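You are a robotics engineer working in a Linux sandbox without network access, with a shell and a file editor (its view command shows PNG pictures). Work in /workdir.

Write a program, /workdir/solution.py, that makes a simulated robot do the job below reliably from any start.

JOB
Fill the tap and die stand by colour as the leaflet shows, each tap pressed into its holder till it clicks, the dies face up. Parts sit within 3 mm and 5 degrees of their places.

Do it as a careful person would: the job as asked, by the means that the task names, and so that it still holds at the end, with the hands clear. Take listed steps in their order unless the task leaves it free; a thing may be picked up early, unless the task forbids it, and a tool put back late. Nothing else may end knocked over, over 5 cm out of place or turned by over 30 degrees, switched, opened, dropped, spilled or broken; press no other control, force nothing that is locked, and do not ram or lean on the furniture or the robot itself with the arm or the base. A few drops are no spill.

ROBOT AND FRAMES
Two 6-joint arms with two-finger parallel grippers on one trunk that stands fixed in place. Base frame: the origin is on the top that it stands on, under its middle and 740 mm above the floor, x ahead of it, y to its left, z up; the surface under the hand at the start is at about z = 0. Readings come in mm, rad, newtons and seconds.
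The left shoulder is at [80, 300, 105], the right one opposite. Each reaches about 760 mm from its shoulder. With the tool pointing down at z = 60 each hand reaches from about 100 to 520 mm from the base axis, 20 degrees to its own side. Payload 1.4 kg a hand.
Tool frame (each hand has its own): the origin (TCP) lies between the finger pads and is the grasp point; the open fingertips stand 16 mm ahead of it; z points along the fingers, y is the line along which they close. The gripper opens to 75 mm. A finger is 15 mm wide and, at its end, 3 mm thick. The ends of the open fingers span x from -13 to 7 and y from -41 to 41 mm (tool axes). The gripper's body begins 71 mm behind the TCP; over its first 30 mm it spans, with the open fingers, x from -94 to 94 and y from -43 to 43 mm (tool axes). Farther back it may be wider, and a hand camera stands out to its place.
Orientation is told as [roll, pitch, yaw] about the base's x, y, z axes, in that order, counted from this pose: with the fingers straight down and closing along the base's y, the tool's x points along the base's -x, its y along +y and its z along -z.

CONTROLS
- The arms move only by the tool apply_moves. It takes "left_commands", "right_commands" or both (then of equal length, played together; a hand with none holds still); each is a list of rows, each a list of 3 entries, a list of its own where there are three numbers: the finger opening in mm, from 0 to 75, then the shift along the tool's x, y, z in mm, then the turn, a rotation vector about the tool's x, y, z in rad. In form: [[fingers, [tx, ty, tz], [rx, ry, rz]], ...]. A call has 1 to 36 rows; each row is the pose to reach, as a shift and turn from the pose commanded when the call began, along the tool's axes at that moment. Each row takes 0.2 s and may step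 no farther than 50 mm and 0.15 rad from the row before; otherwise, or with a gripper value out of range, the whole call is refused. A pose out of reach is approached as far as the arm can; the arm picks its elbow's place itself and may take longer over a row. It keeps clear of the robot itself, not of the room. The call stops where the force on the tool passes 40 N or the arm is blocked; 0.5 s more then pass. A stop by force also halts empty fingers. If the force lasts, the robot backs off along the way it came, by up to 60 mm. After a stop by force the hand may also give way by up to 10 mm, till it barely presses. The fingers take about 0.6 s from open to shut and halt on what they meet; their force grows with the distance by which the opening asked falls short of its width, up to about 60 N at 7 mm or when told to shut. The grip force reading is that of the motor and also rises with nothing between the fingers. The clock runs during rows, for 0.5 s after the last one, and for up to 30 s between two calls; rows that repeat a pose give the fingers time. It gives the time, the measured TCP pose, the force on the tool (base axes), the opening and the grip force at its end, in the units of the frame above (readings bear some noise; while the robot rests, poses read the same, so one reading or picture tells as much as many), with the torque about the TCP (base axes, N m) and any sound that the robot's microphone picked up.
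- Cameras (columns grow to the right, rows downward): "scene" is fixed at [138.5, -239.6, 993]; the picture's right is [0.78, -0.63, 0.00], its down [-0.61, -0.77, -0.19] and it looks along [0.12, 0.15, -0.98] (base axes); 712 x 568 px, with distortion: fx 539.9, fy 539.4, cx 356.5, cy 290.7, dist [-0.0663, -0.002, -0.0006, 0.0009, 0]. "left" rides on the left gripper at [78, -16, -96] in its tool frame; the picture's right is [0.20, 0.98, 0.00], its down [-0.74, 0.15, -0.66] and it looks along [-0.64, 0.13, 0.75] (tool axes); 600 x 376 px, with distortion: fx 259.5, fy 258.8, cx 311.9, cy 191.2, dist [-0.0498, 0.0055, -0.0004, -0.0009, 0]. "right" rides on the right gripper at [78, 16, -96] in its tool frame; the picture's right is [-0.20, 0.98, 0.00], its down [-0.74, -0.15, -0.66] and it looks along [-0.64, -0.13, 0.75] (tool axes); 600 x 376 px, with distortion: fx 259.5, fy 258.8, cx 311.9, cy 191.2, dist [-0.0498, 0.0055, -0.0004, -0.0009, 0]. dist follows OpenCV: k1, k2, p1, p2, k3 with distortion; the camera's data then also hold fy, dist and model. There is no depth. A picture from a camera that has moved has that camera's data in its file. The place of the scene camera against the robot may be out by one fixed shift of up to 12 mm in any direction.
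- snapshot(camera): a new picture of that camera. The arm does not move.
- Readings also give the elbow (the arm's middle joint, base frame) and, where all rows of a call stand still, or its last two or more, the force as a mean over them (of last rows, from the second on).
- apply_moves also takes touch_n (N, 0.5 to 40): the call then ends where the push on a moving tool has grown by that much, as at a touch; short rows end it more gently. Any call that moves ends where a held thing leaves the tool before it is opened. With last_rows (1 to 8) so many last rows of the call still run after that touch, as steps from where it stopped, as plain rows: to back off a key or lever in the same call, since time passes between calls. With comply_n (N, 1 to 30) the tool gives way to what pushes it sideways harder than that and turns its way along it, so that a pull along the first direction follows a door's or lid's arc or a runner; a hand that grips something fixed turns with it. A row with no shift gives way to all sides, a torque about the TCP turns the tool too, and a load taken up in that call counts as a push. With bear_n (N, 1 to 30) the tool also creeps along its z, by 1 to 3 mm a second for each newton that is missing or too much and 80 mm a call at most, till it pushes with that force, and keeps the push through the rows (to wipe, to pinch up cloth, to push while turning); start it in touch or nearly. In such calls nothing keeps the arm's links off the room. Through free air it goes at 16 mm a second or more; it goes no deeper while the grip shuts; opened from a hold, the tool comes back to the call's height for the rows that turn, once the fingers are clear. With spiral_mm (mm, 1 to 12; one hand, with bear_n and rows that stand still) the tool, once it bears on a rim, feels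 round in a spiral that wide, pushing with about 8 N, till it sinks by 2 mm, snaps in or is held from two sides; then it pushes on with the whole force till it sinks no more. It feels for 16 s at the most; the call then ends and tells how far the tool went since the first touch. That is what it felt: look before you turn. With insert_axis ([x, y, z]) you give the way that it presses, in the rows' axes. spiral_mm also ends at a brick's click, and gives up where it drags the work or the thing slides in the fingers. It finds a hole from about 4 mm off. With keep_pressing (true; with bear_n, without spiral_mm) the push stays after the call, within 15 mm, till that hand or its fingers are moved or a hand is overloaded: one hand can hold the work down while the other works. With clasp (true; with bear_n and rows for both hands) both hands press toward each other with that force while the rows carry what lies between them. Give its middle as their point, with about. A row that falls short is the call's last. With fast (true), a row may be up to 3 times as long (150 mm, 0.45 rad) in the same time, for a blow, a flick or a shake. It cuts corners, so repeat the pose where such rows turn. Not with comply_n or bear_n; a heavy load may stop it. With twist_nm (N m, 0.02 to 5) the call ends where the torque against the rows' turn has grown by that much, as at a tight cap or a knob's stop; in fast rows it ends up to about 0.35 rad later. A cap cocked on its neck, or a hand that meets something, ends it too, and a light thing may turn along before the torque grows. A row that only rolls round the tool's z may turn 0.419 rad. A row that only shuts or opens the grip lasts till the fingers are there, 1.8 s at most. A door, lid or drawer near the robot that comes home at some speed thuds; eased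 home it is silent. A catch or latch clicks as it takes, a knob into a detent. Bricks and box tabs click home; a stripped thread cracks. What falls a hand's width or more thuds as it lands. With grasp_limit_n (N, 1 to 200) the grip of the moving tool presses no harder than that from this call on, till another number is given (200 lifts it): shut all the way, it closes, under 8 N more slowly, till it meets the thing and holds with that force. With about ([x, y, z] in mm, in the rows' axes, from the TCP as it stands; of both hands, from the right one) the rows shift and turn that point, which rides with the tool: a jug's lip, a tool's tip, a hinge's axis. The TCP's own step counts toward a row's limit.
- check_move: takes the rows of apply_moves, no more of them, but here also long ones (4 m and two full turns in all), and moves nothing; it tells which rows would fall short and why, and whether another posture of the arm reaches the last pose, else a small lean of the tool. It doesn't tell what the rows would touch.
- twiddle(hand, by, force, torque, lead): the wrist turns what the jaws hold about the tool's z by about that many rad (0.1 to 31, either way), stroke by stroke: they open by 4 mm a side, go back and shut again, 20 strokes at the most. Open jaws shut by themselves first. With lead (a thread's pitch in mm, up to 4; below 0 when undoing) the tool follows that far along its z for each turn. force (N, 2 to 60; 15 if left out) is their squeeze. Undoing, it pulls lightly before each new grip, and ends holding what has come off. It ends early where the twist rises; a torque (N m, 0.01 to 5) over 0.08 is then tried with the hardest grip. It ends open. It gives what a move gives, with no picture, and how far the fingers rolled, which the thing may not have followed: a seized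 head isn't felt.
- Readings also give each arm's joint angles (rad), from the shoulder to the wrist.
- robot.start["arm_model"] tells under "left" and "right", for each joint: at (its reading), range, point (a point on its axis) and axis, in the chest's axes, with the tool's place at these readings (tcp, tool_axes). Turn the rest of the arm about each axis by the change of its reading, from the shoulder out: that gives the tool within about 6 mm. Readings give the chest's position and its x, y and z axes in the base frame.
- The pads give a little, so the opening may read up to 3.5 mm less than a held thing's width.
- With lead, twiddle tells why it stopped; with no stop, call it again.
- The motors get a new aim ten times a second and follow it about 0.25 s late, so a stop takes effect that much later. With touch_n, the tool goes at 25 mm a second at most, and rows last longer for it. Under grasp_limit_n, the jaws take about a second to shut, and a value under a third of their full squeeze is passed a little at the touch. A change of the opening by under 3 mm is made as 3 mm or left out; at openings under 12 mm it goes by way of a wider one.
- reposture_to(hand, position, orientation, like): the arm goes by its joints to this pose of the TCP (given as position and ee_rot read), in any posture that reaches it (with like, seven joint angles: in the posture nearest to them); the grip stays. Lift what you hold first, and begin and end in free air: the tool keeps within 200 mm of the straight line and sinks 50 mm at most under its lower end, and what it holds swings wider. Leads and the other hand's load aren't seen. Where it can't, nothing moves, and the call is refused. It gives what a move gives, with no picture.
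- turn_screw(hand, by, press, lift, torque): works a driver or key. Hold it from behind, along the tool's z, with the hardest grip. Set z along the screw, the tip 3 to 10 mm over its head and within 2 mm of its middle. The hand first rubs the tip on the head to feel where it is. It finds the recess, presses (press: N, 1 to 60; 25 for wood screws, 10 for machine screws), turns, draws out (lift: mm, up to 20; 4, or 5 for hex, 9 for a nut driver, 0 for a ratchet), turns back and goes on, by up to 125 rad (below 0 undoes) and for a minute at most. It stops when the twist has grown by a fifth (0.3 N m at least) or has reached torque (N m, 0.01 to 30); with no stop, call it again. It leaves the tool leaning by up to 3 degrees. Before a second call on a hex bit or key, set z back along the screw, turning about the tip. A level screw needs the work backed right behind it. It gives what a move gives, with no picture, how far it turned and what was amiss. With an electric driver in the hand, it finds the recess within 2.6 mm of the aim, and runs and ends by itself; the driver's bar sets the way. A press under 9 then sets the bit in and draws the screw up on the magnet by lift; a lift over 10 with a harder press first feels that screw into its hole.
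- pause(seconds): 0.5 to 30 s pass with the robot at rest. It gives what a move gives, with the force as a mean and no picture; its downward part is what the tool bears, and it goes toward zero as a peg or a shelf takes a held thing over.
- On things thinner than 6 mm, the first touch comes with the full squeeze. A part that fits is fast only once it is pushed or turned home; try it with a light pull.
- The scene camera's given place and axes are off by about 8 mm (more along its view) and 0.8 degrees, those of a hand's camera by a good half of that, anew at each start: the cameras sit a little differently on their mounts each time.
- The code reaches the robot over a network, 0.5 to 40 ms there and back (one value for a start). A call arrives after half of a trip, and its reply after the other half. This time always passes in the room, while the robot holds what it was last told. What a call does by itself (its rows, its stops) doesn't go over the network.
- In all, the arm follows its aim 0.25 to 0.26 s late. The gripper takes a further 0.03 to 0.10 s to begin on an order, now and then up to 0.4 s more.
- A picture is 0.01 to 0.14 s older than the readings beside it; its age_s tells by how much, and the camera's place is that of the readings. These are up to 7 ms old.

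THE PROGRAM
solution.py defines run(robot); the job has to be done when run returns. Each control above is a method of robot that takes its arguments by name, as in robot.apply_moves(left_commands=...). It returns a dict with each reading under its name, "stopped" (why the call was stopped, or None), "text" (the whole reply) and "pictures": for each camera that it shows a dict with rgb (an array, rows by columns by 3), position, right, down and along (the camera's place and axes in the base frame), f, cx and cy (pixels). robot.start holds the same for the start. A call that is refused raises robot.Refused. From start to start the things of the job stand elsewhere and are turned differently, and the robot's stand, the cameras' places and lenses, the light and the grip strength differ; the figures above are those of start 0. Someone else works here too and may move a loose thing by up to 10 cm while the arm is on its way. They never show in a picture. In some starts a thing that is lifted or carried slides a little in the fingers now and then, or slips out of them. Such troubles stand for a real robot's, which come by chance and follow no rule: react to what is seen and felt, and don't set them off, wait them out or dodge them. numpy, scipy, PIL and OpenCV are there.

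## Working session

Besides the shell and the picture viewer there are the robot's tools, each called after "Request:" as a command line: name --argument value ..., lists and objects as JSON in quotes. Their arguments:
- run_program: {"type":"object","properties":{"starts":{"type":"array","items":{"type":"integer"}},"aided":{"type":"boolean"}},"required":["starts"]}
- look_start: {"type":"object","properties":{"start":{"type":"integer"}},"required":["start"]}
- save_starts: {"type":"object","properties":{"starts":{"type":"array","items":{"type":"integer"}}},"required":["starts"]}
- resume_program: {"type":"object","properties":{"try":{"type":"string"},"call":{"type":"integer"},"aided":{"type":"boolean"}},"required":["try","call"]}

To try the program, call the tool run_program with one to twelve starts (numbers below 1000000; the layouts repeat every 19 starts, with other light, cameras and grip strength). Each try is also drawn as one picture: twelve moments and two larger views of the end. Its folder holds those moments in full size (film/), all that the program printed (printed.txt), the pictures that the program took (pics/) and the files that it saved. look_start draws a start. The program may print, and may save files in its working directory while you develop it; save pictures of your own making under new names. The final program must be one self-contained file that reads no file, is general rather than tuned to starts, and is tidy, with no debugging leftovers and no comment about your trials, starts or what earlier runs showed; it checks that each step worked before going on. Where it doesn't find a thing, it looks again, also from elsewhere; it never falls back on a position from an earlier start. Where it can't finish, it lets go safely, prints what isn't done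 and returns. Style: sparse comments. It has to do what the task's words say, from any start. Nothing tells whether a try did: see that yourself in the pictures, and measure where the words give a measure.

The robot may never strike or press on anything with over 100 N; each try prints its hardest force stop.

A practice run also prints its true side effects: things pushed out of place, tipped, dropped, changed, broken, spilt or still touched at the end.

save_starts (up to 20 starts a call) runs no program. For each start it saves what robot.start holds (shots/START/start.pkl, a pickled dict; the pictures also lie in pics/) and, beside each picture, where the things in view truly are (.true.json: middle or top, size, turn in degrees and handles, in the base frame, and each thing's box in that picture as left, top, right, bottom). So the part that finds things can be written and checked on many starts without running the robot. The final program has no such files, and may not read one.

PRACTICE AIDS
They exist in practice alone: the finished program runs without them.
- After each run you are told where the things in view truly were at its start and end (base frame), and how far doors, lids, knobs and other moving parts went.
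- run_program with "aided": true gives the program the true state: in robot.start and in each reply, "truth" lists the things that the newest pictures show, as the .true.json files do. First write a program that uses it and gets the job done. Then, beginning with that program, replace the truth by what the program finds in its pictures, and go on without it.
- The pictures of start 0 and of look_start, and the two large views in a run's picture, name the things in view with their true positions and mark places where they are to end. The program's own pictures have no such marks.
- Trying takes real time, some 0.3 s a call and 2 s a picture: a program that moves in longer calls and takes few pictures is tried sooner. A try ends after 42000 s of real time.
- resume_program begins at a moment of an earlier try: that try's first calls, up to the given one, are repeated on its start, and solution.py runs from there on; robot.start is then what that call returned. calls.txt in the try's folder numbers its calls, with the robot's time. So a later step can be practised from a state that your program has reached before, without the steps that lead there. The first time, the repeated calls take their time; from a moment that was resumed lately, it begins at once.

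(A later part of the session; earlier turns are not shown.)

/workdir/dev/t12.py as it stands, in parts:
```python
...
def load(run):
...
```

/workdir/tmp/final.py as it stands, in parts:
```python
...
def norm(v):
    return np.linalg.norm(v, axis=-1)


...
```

View /workdir/tmp/a.png

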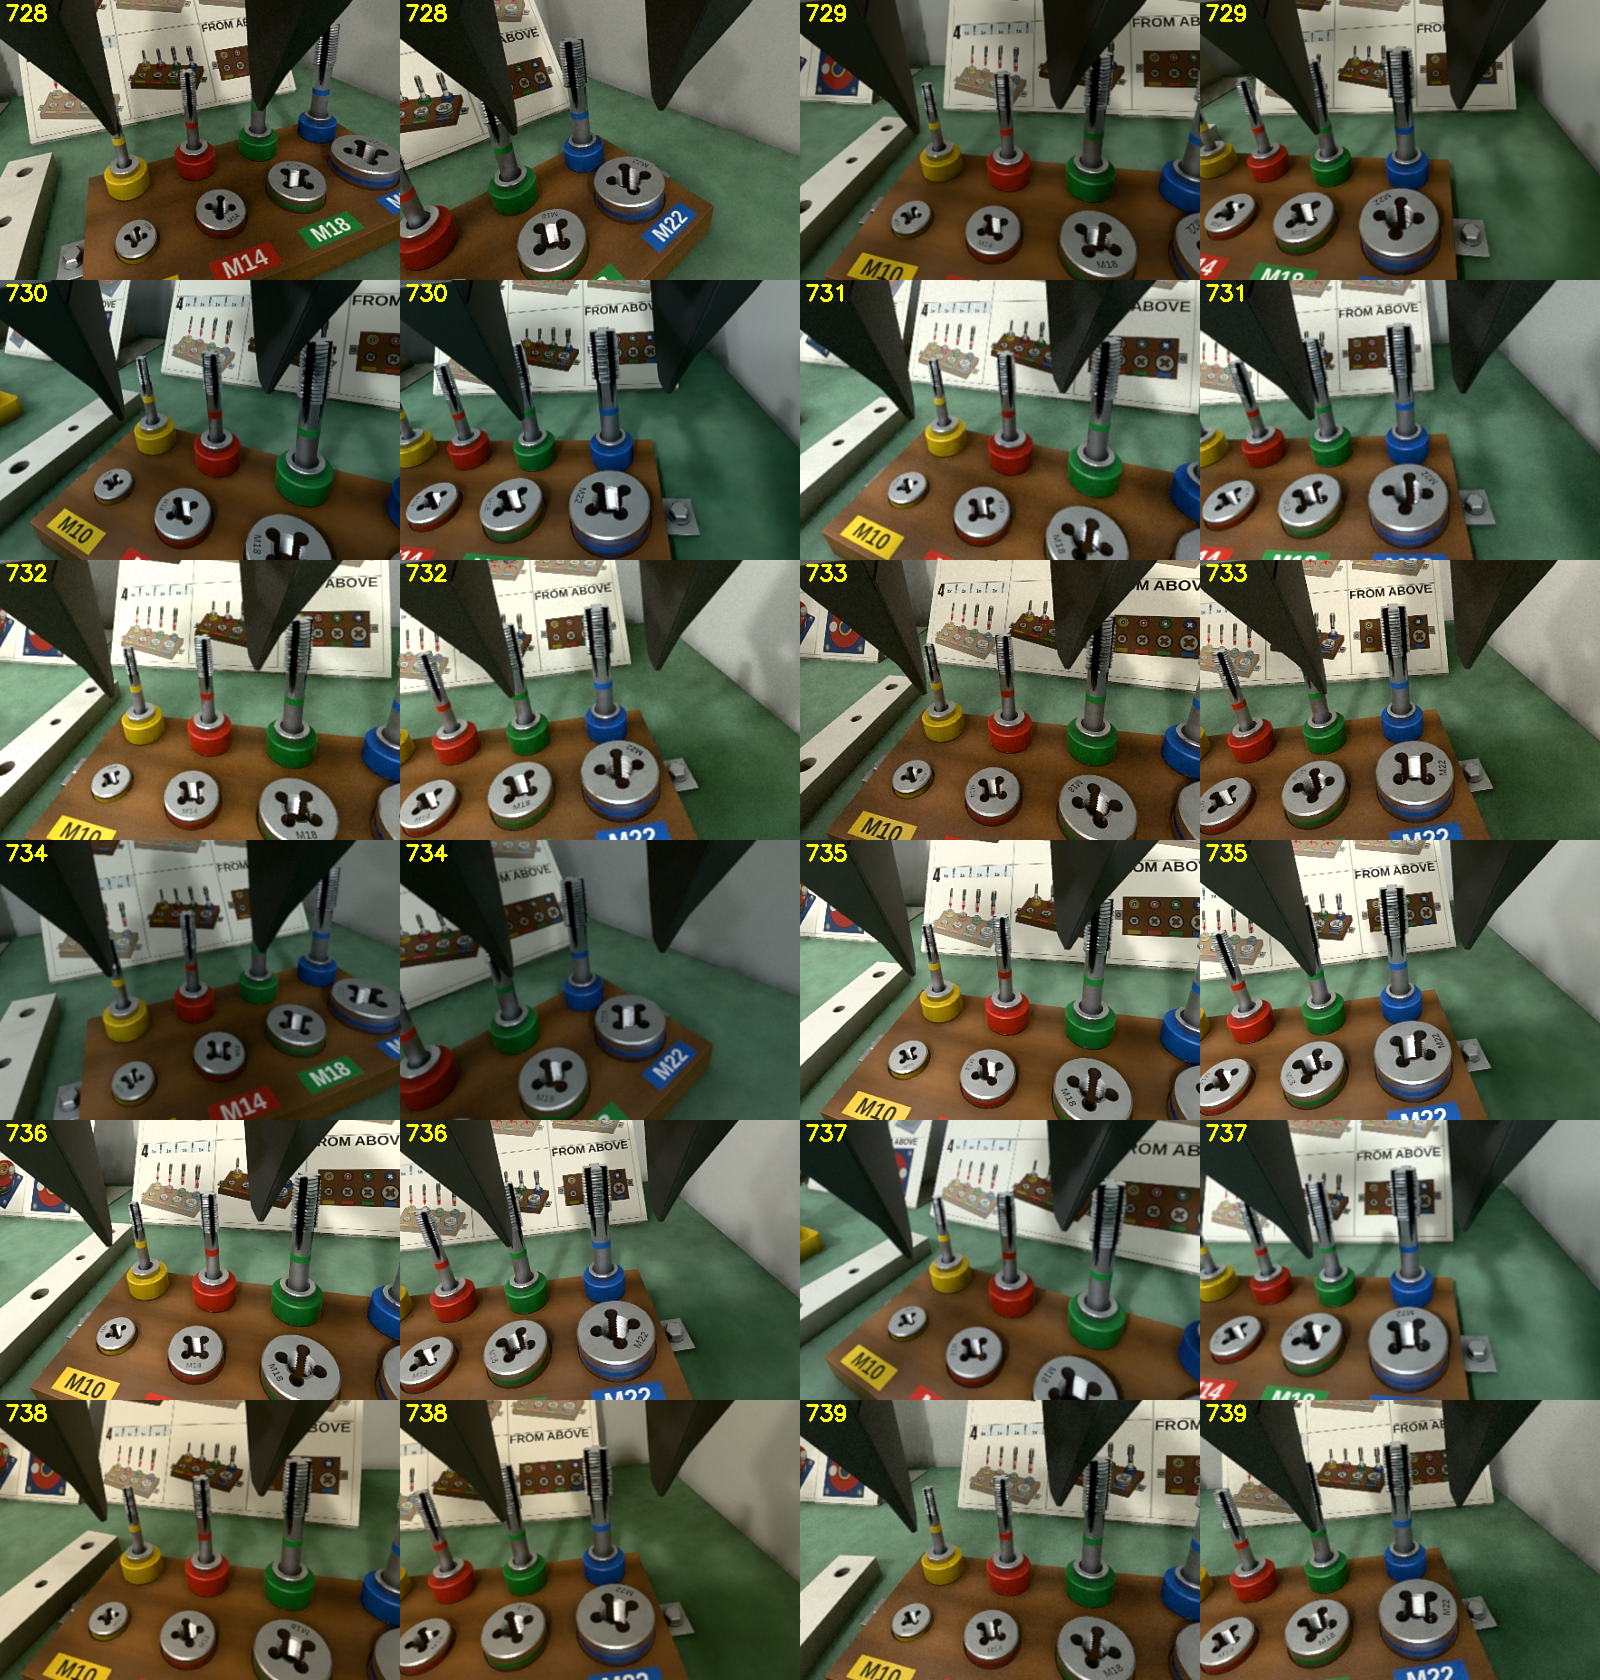

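```bash
cd /workdir && export OMP_NUM_THREADS=1 OPENBLAS_NUM_THREADS=1 && cat > /tmp/y.py <<'E'
import cv2,glob,os,json,numpy as np
P={728:(137,238),729:(112,217),730:(113,203),731:(107,208),732:(111,218),733:(113,215),734:(134,242),735:(109,218),736:(117,213),737:(110,201),738:(109,217),739:(111,218)}
ims=[]
for s,(x,y) in P.items():
    d='/workdir/runs/074_start%d'%s
    fs=sorted(glob.glob(d+'/pics/*.png'),key=lambda f:int(os.path.basename(f).split('_')[0]))
    im=cv2.imread(fs[-2])[::-1,::-1][96+y-22:96+y+22,100+x-26:100+x+26]
    im=cv2.resize(im,None,fx=5,fy=5,interpolation=cv2.INTER_CUBIC).astype(float); m=np.percentile(im.mean(2),80); im=np.ascontiguousarray(((im/m-0.5)*380).clip(0,255).astype(np.uint8))
    cv2.putText(im,str(s),(5,20),0,0.7,(0,255,255),2); ims.append(im)
    H=[(int(os.path.basename(f).split('_')[0]),os.path.basename(f).split('_')[1][0],np.array(json.load(open(f[:-4]+'.json'))['position'])) for f in fs][27:-2]
    out=[]
    for i in range(len(H)-3):
        w=H[i:i+4]
        if all(b[0]-a[0]<=4 and np.linalg.norm(b[2]-a[2])>40 for a,b in zip(w,w[1:])) and len({h[1] for h in w[1:]})==1 and min(h[2][2] for h in w)>135: out.append(w[0][0])
    print(s,out)
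cv2.imwrite('/workdir/tmp/a.png',np.vstack([np.hstack(ims[i:i+4]) for i in range(0,12,4)]))
E
python3 /tmp/y.py
```

```text
728 []
729 [424, 427]
730 [69, 71, 74, 343, 345]
731 [59, 452, 536, 538, 965]
732 []
733 []
734 []
735 []
736 []
737 []
738 [196, 207]
739 []
```

View /workdir/tmp/a.png

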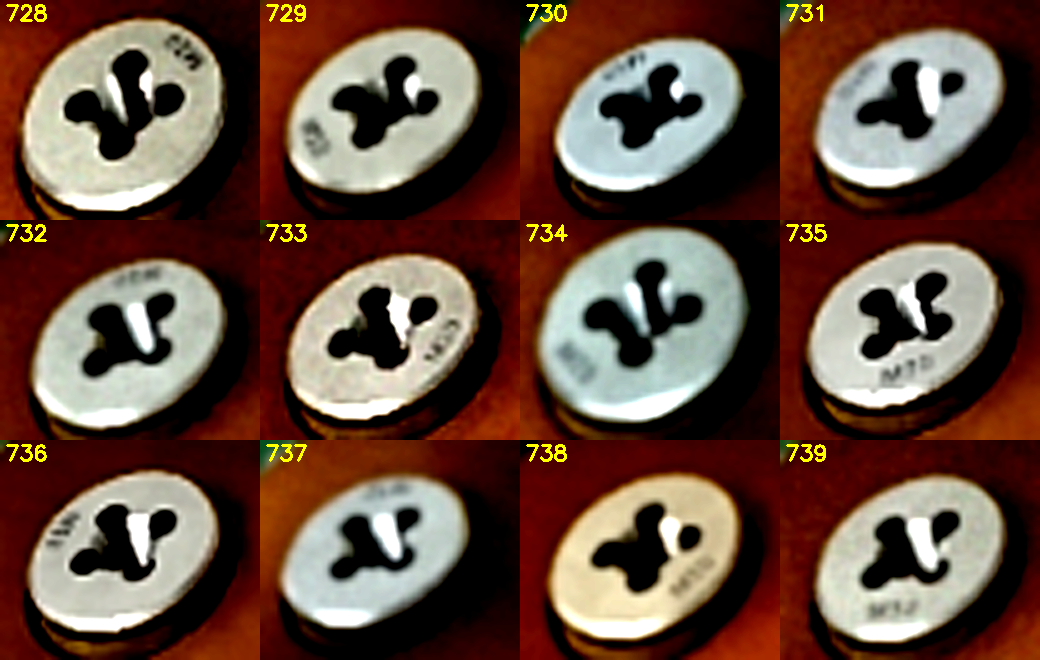

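```bash
cd /workdir && cat > /tmp/z.py <<'E'
import cv2,glob,os,sys,numpy as np
rows=[]
for s,n in eval(sys.argv[1]):
    fs=sorted(glob.glob('/workdir/runs/074_start%d/pics/*.png'%s),key=lambda f:int(os.path.basename(f).split('_')[0]))
    i=[int(os.path.basename(f).split('_')[0]) for f in fs].index(n); row=[]
    for k in eval(sys.argv[2]):
        f=fs[i+k]; im=np.ascontiguousarray(cv2.resize(cv2.imread(f)[::-1,::-1][60:,50:550],(316,200),interpolation=cv2.INTER_AREA))
        cv2.putText(im,'%d %s'%(s,os.path.basename(f)[:-4]),(3,14),0,0.5,(0,255,255),1); row.append(im)
    rows.append(np.hstack(row))
cv2.imwrite('/workdir/tmp/a.png',np.vstack(rows))
E
python3 /tmp/z.py "[(729,424),(730,69),(730,343),(731,59),(731,452),(731,536),(731,965),(738,196)]" "(-2,-1,0,1,3)"
```

```text
(no output)
```

View /workdir/tmp/a.png

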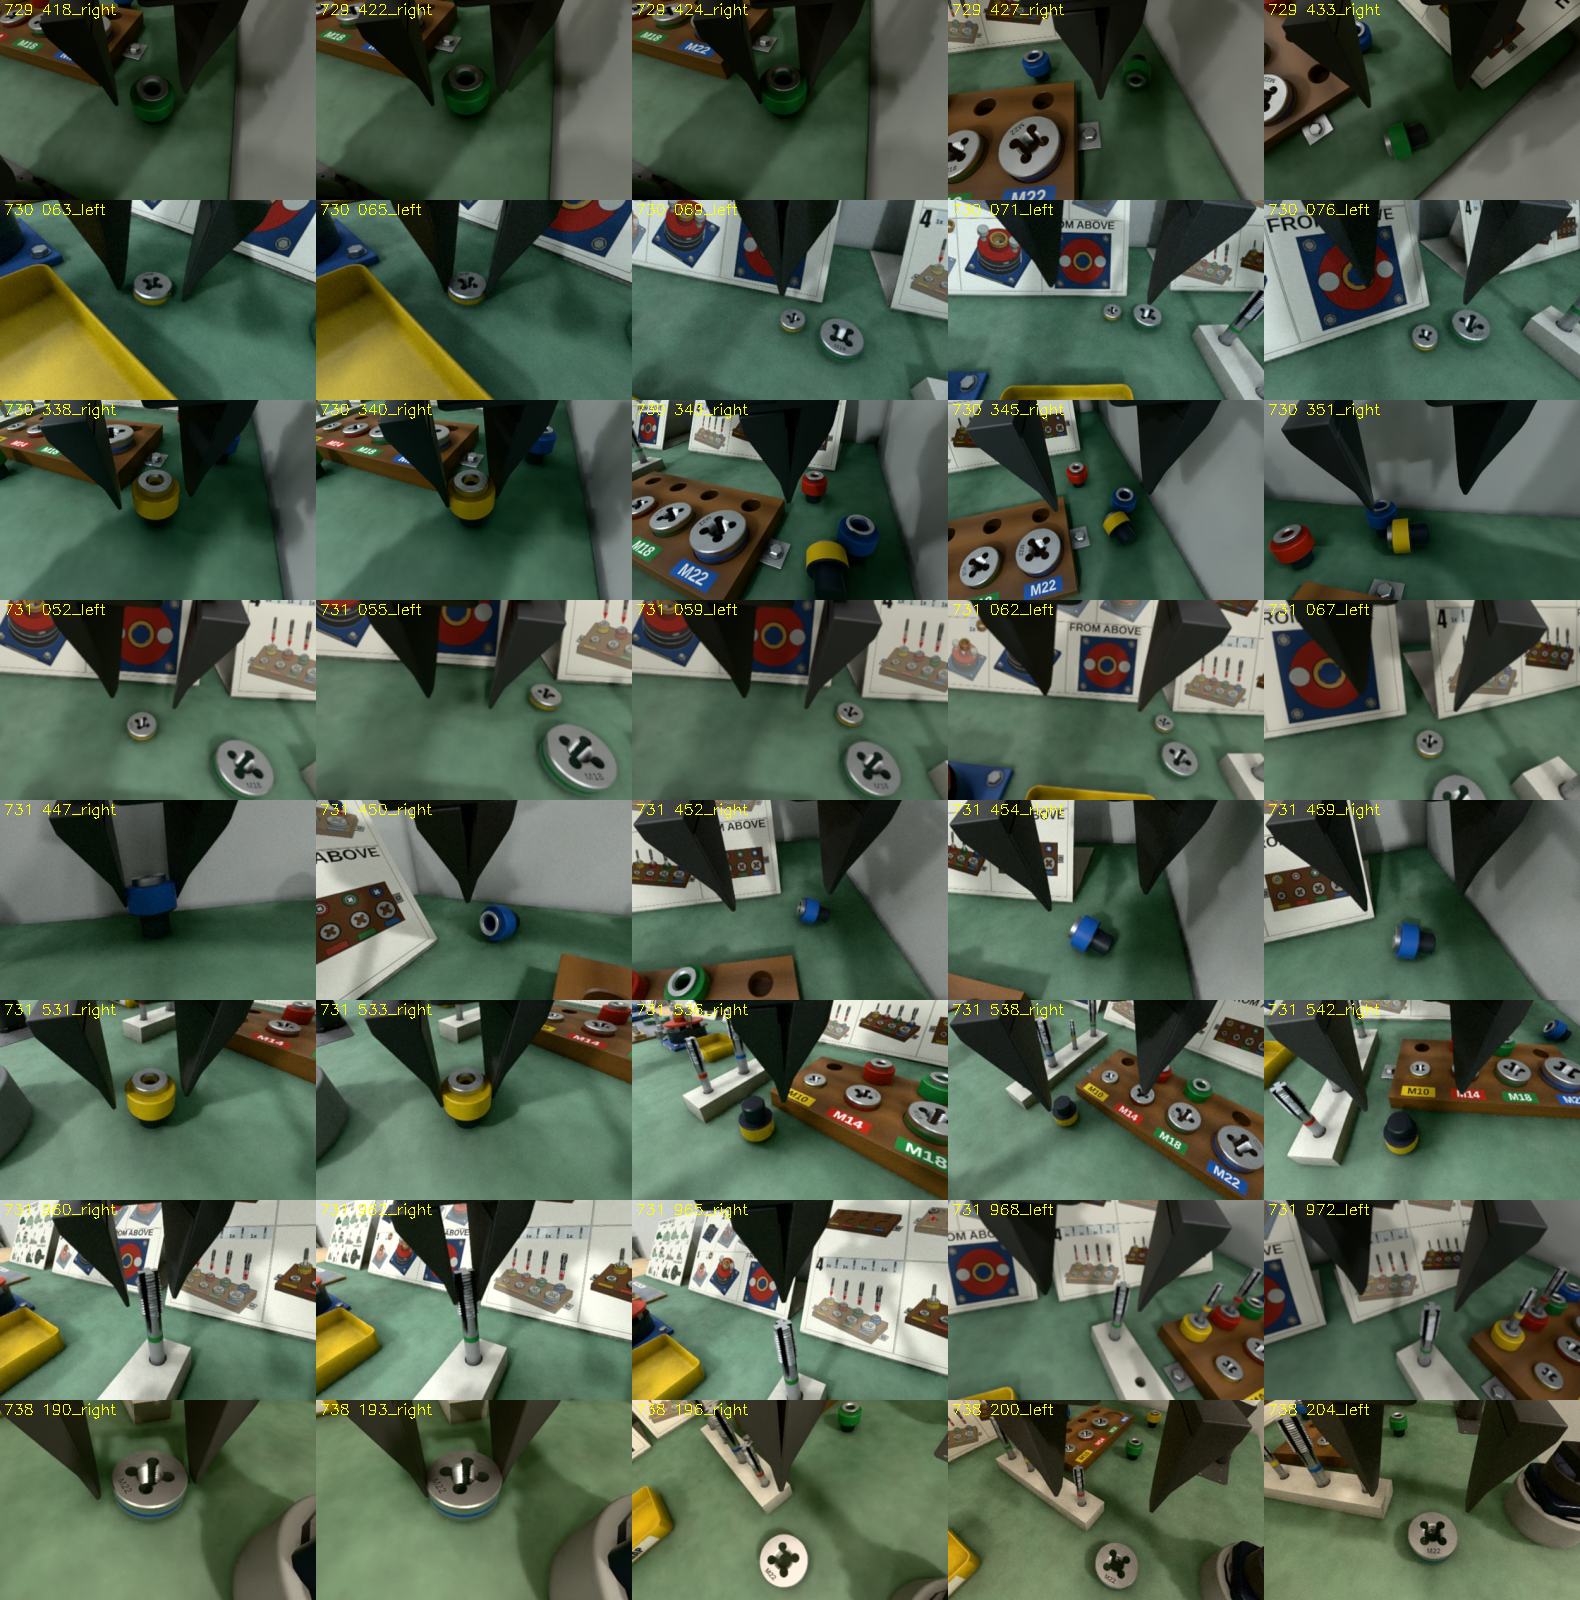

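```bash
cd /workdir && cmp solution.py runs/074_start739/solution.py && echo same; grep -n "^import\|^from\|print(\|open(\|pickle\|truth\|time\.\|sleep" solution.py; grep -n "#" solution.py | grep -v -- "-----" | cut -c1-150; cat runs/074_start7*/printed.txt | sort | uniq -c
```

```text
same
6:import contextlib
7:import copy
8:import functools
9:import itertools
11:import cv2
12:import numpy as np
13:from scipy import ndimage
14:from scipy.sparse.csgraph import dijkstra
15:from scipy.spatial.transform import Rotation
2416:        print("Not done: " + ", ".join(left) if left else "All dies, holders and taps are in place.")
213:    # In deep shade the bench is a deeper green.
219:    # Shaded wood looks yellow too, but is darker or redder than the paint.
505:            # The sleeve's underside is black.
512:        # Between the fingers its top is shaded, so any step in colour has to do.
591:        # Steel faces on edge mirror the bench.
613:        # Against shaded wood, yellow paint only shows by its brightness.
625:    # Green paint differs from the green bench more in depth of colour than in brightness.
1176:            # The tall things ahead are the leaflets, which lean back.
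1214:    # Look-out poses about an arm's base: inward heading, radius, height, turn, tilt, finger opening.
1630:            # Seen end on, a tap does not show its ring.
1677:                # A wedging finger may brush the wall.
1693:        # On the open bench, a part that is set down a little aslant rights itself.
1708:        # A cramped grasp only serves to bring a part into the open.
1861:    # Aims at a seat, ahead of and beside the camera's view, to be tried in turn.
1941:                # Where no closer look is to be had it takes more to be sure, unless an arm's base hides much of the part.
1983:            # A holder's black stub is left out, as it merges with the hole behind it.
1993:            # A tap's turn hardly shows from here; it is left to the other hand's camera.
2100:        # A faint fit will do where it bears out the known place.
2113:        # The fingers have centred the part and, unless they took it askew, set it square.
2136:            # In a tight spot, the fingers are lined up before they go down past its edges.
2219:            # A standing part is led by its foot, a lying one by the point where it is held.
2400:            # Awkward parts wait for the others of their step, and get a further try before the next step begins.
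     12 All dies, holders and taps are in place.
```

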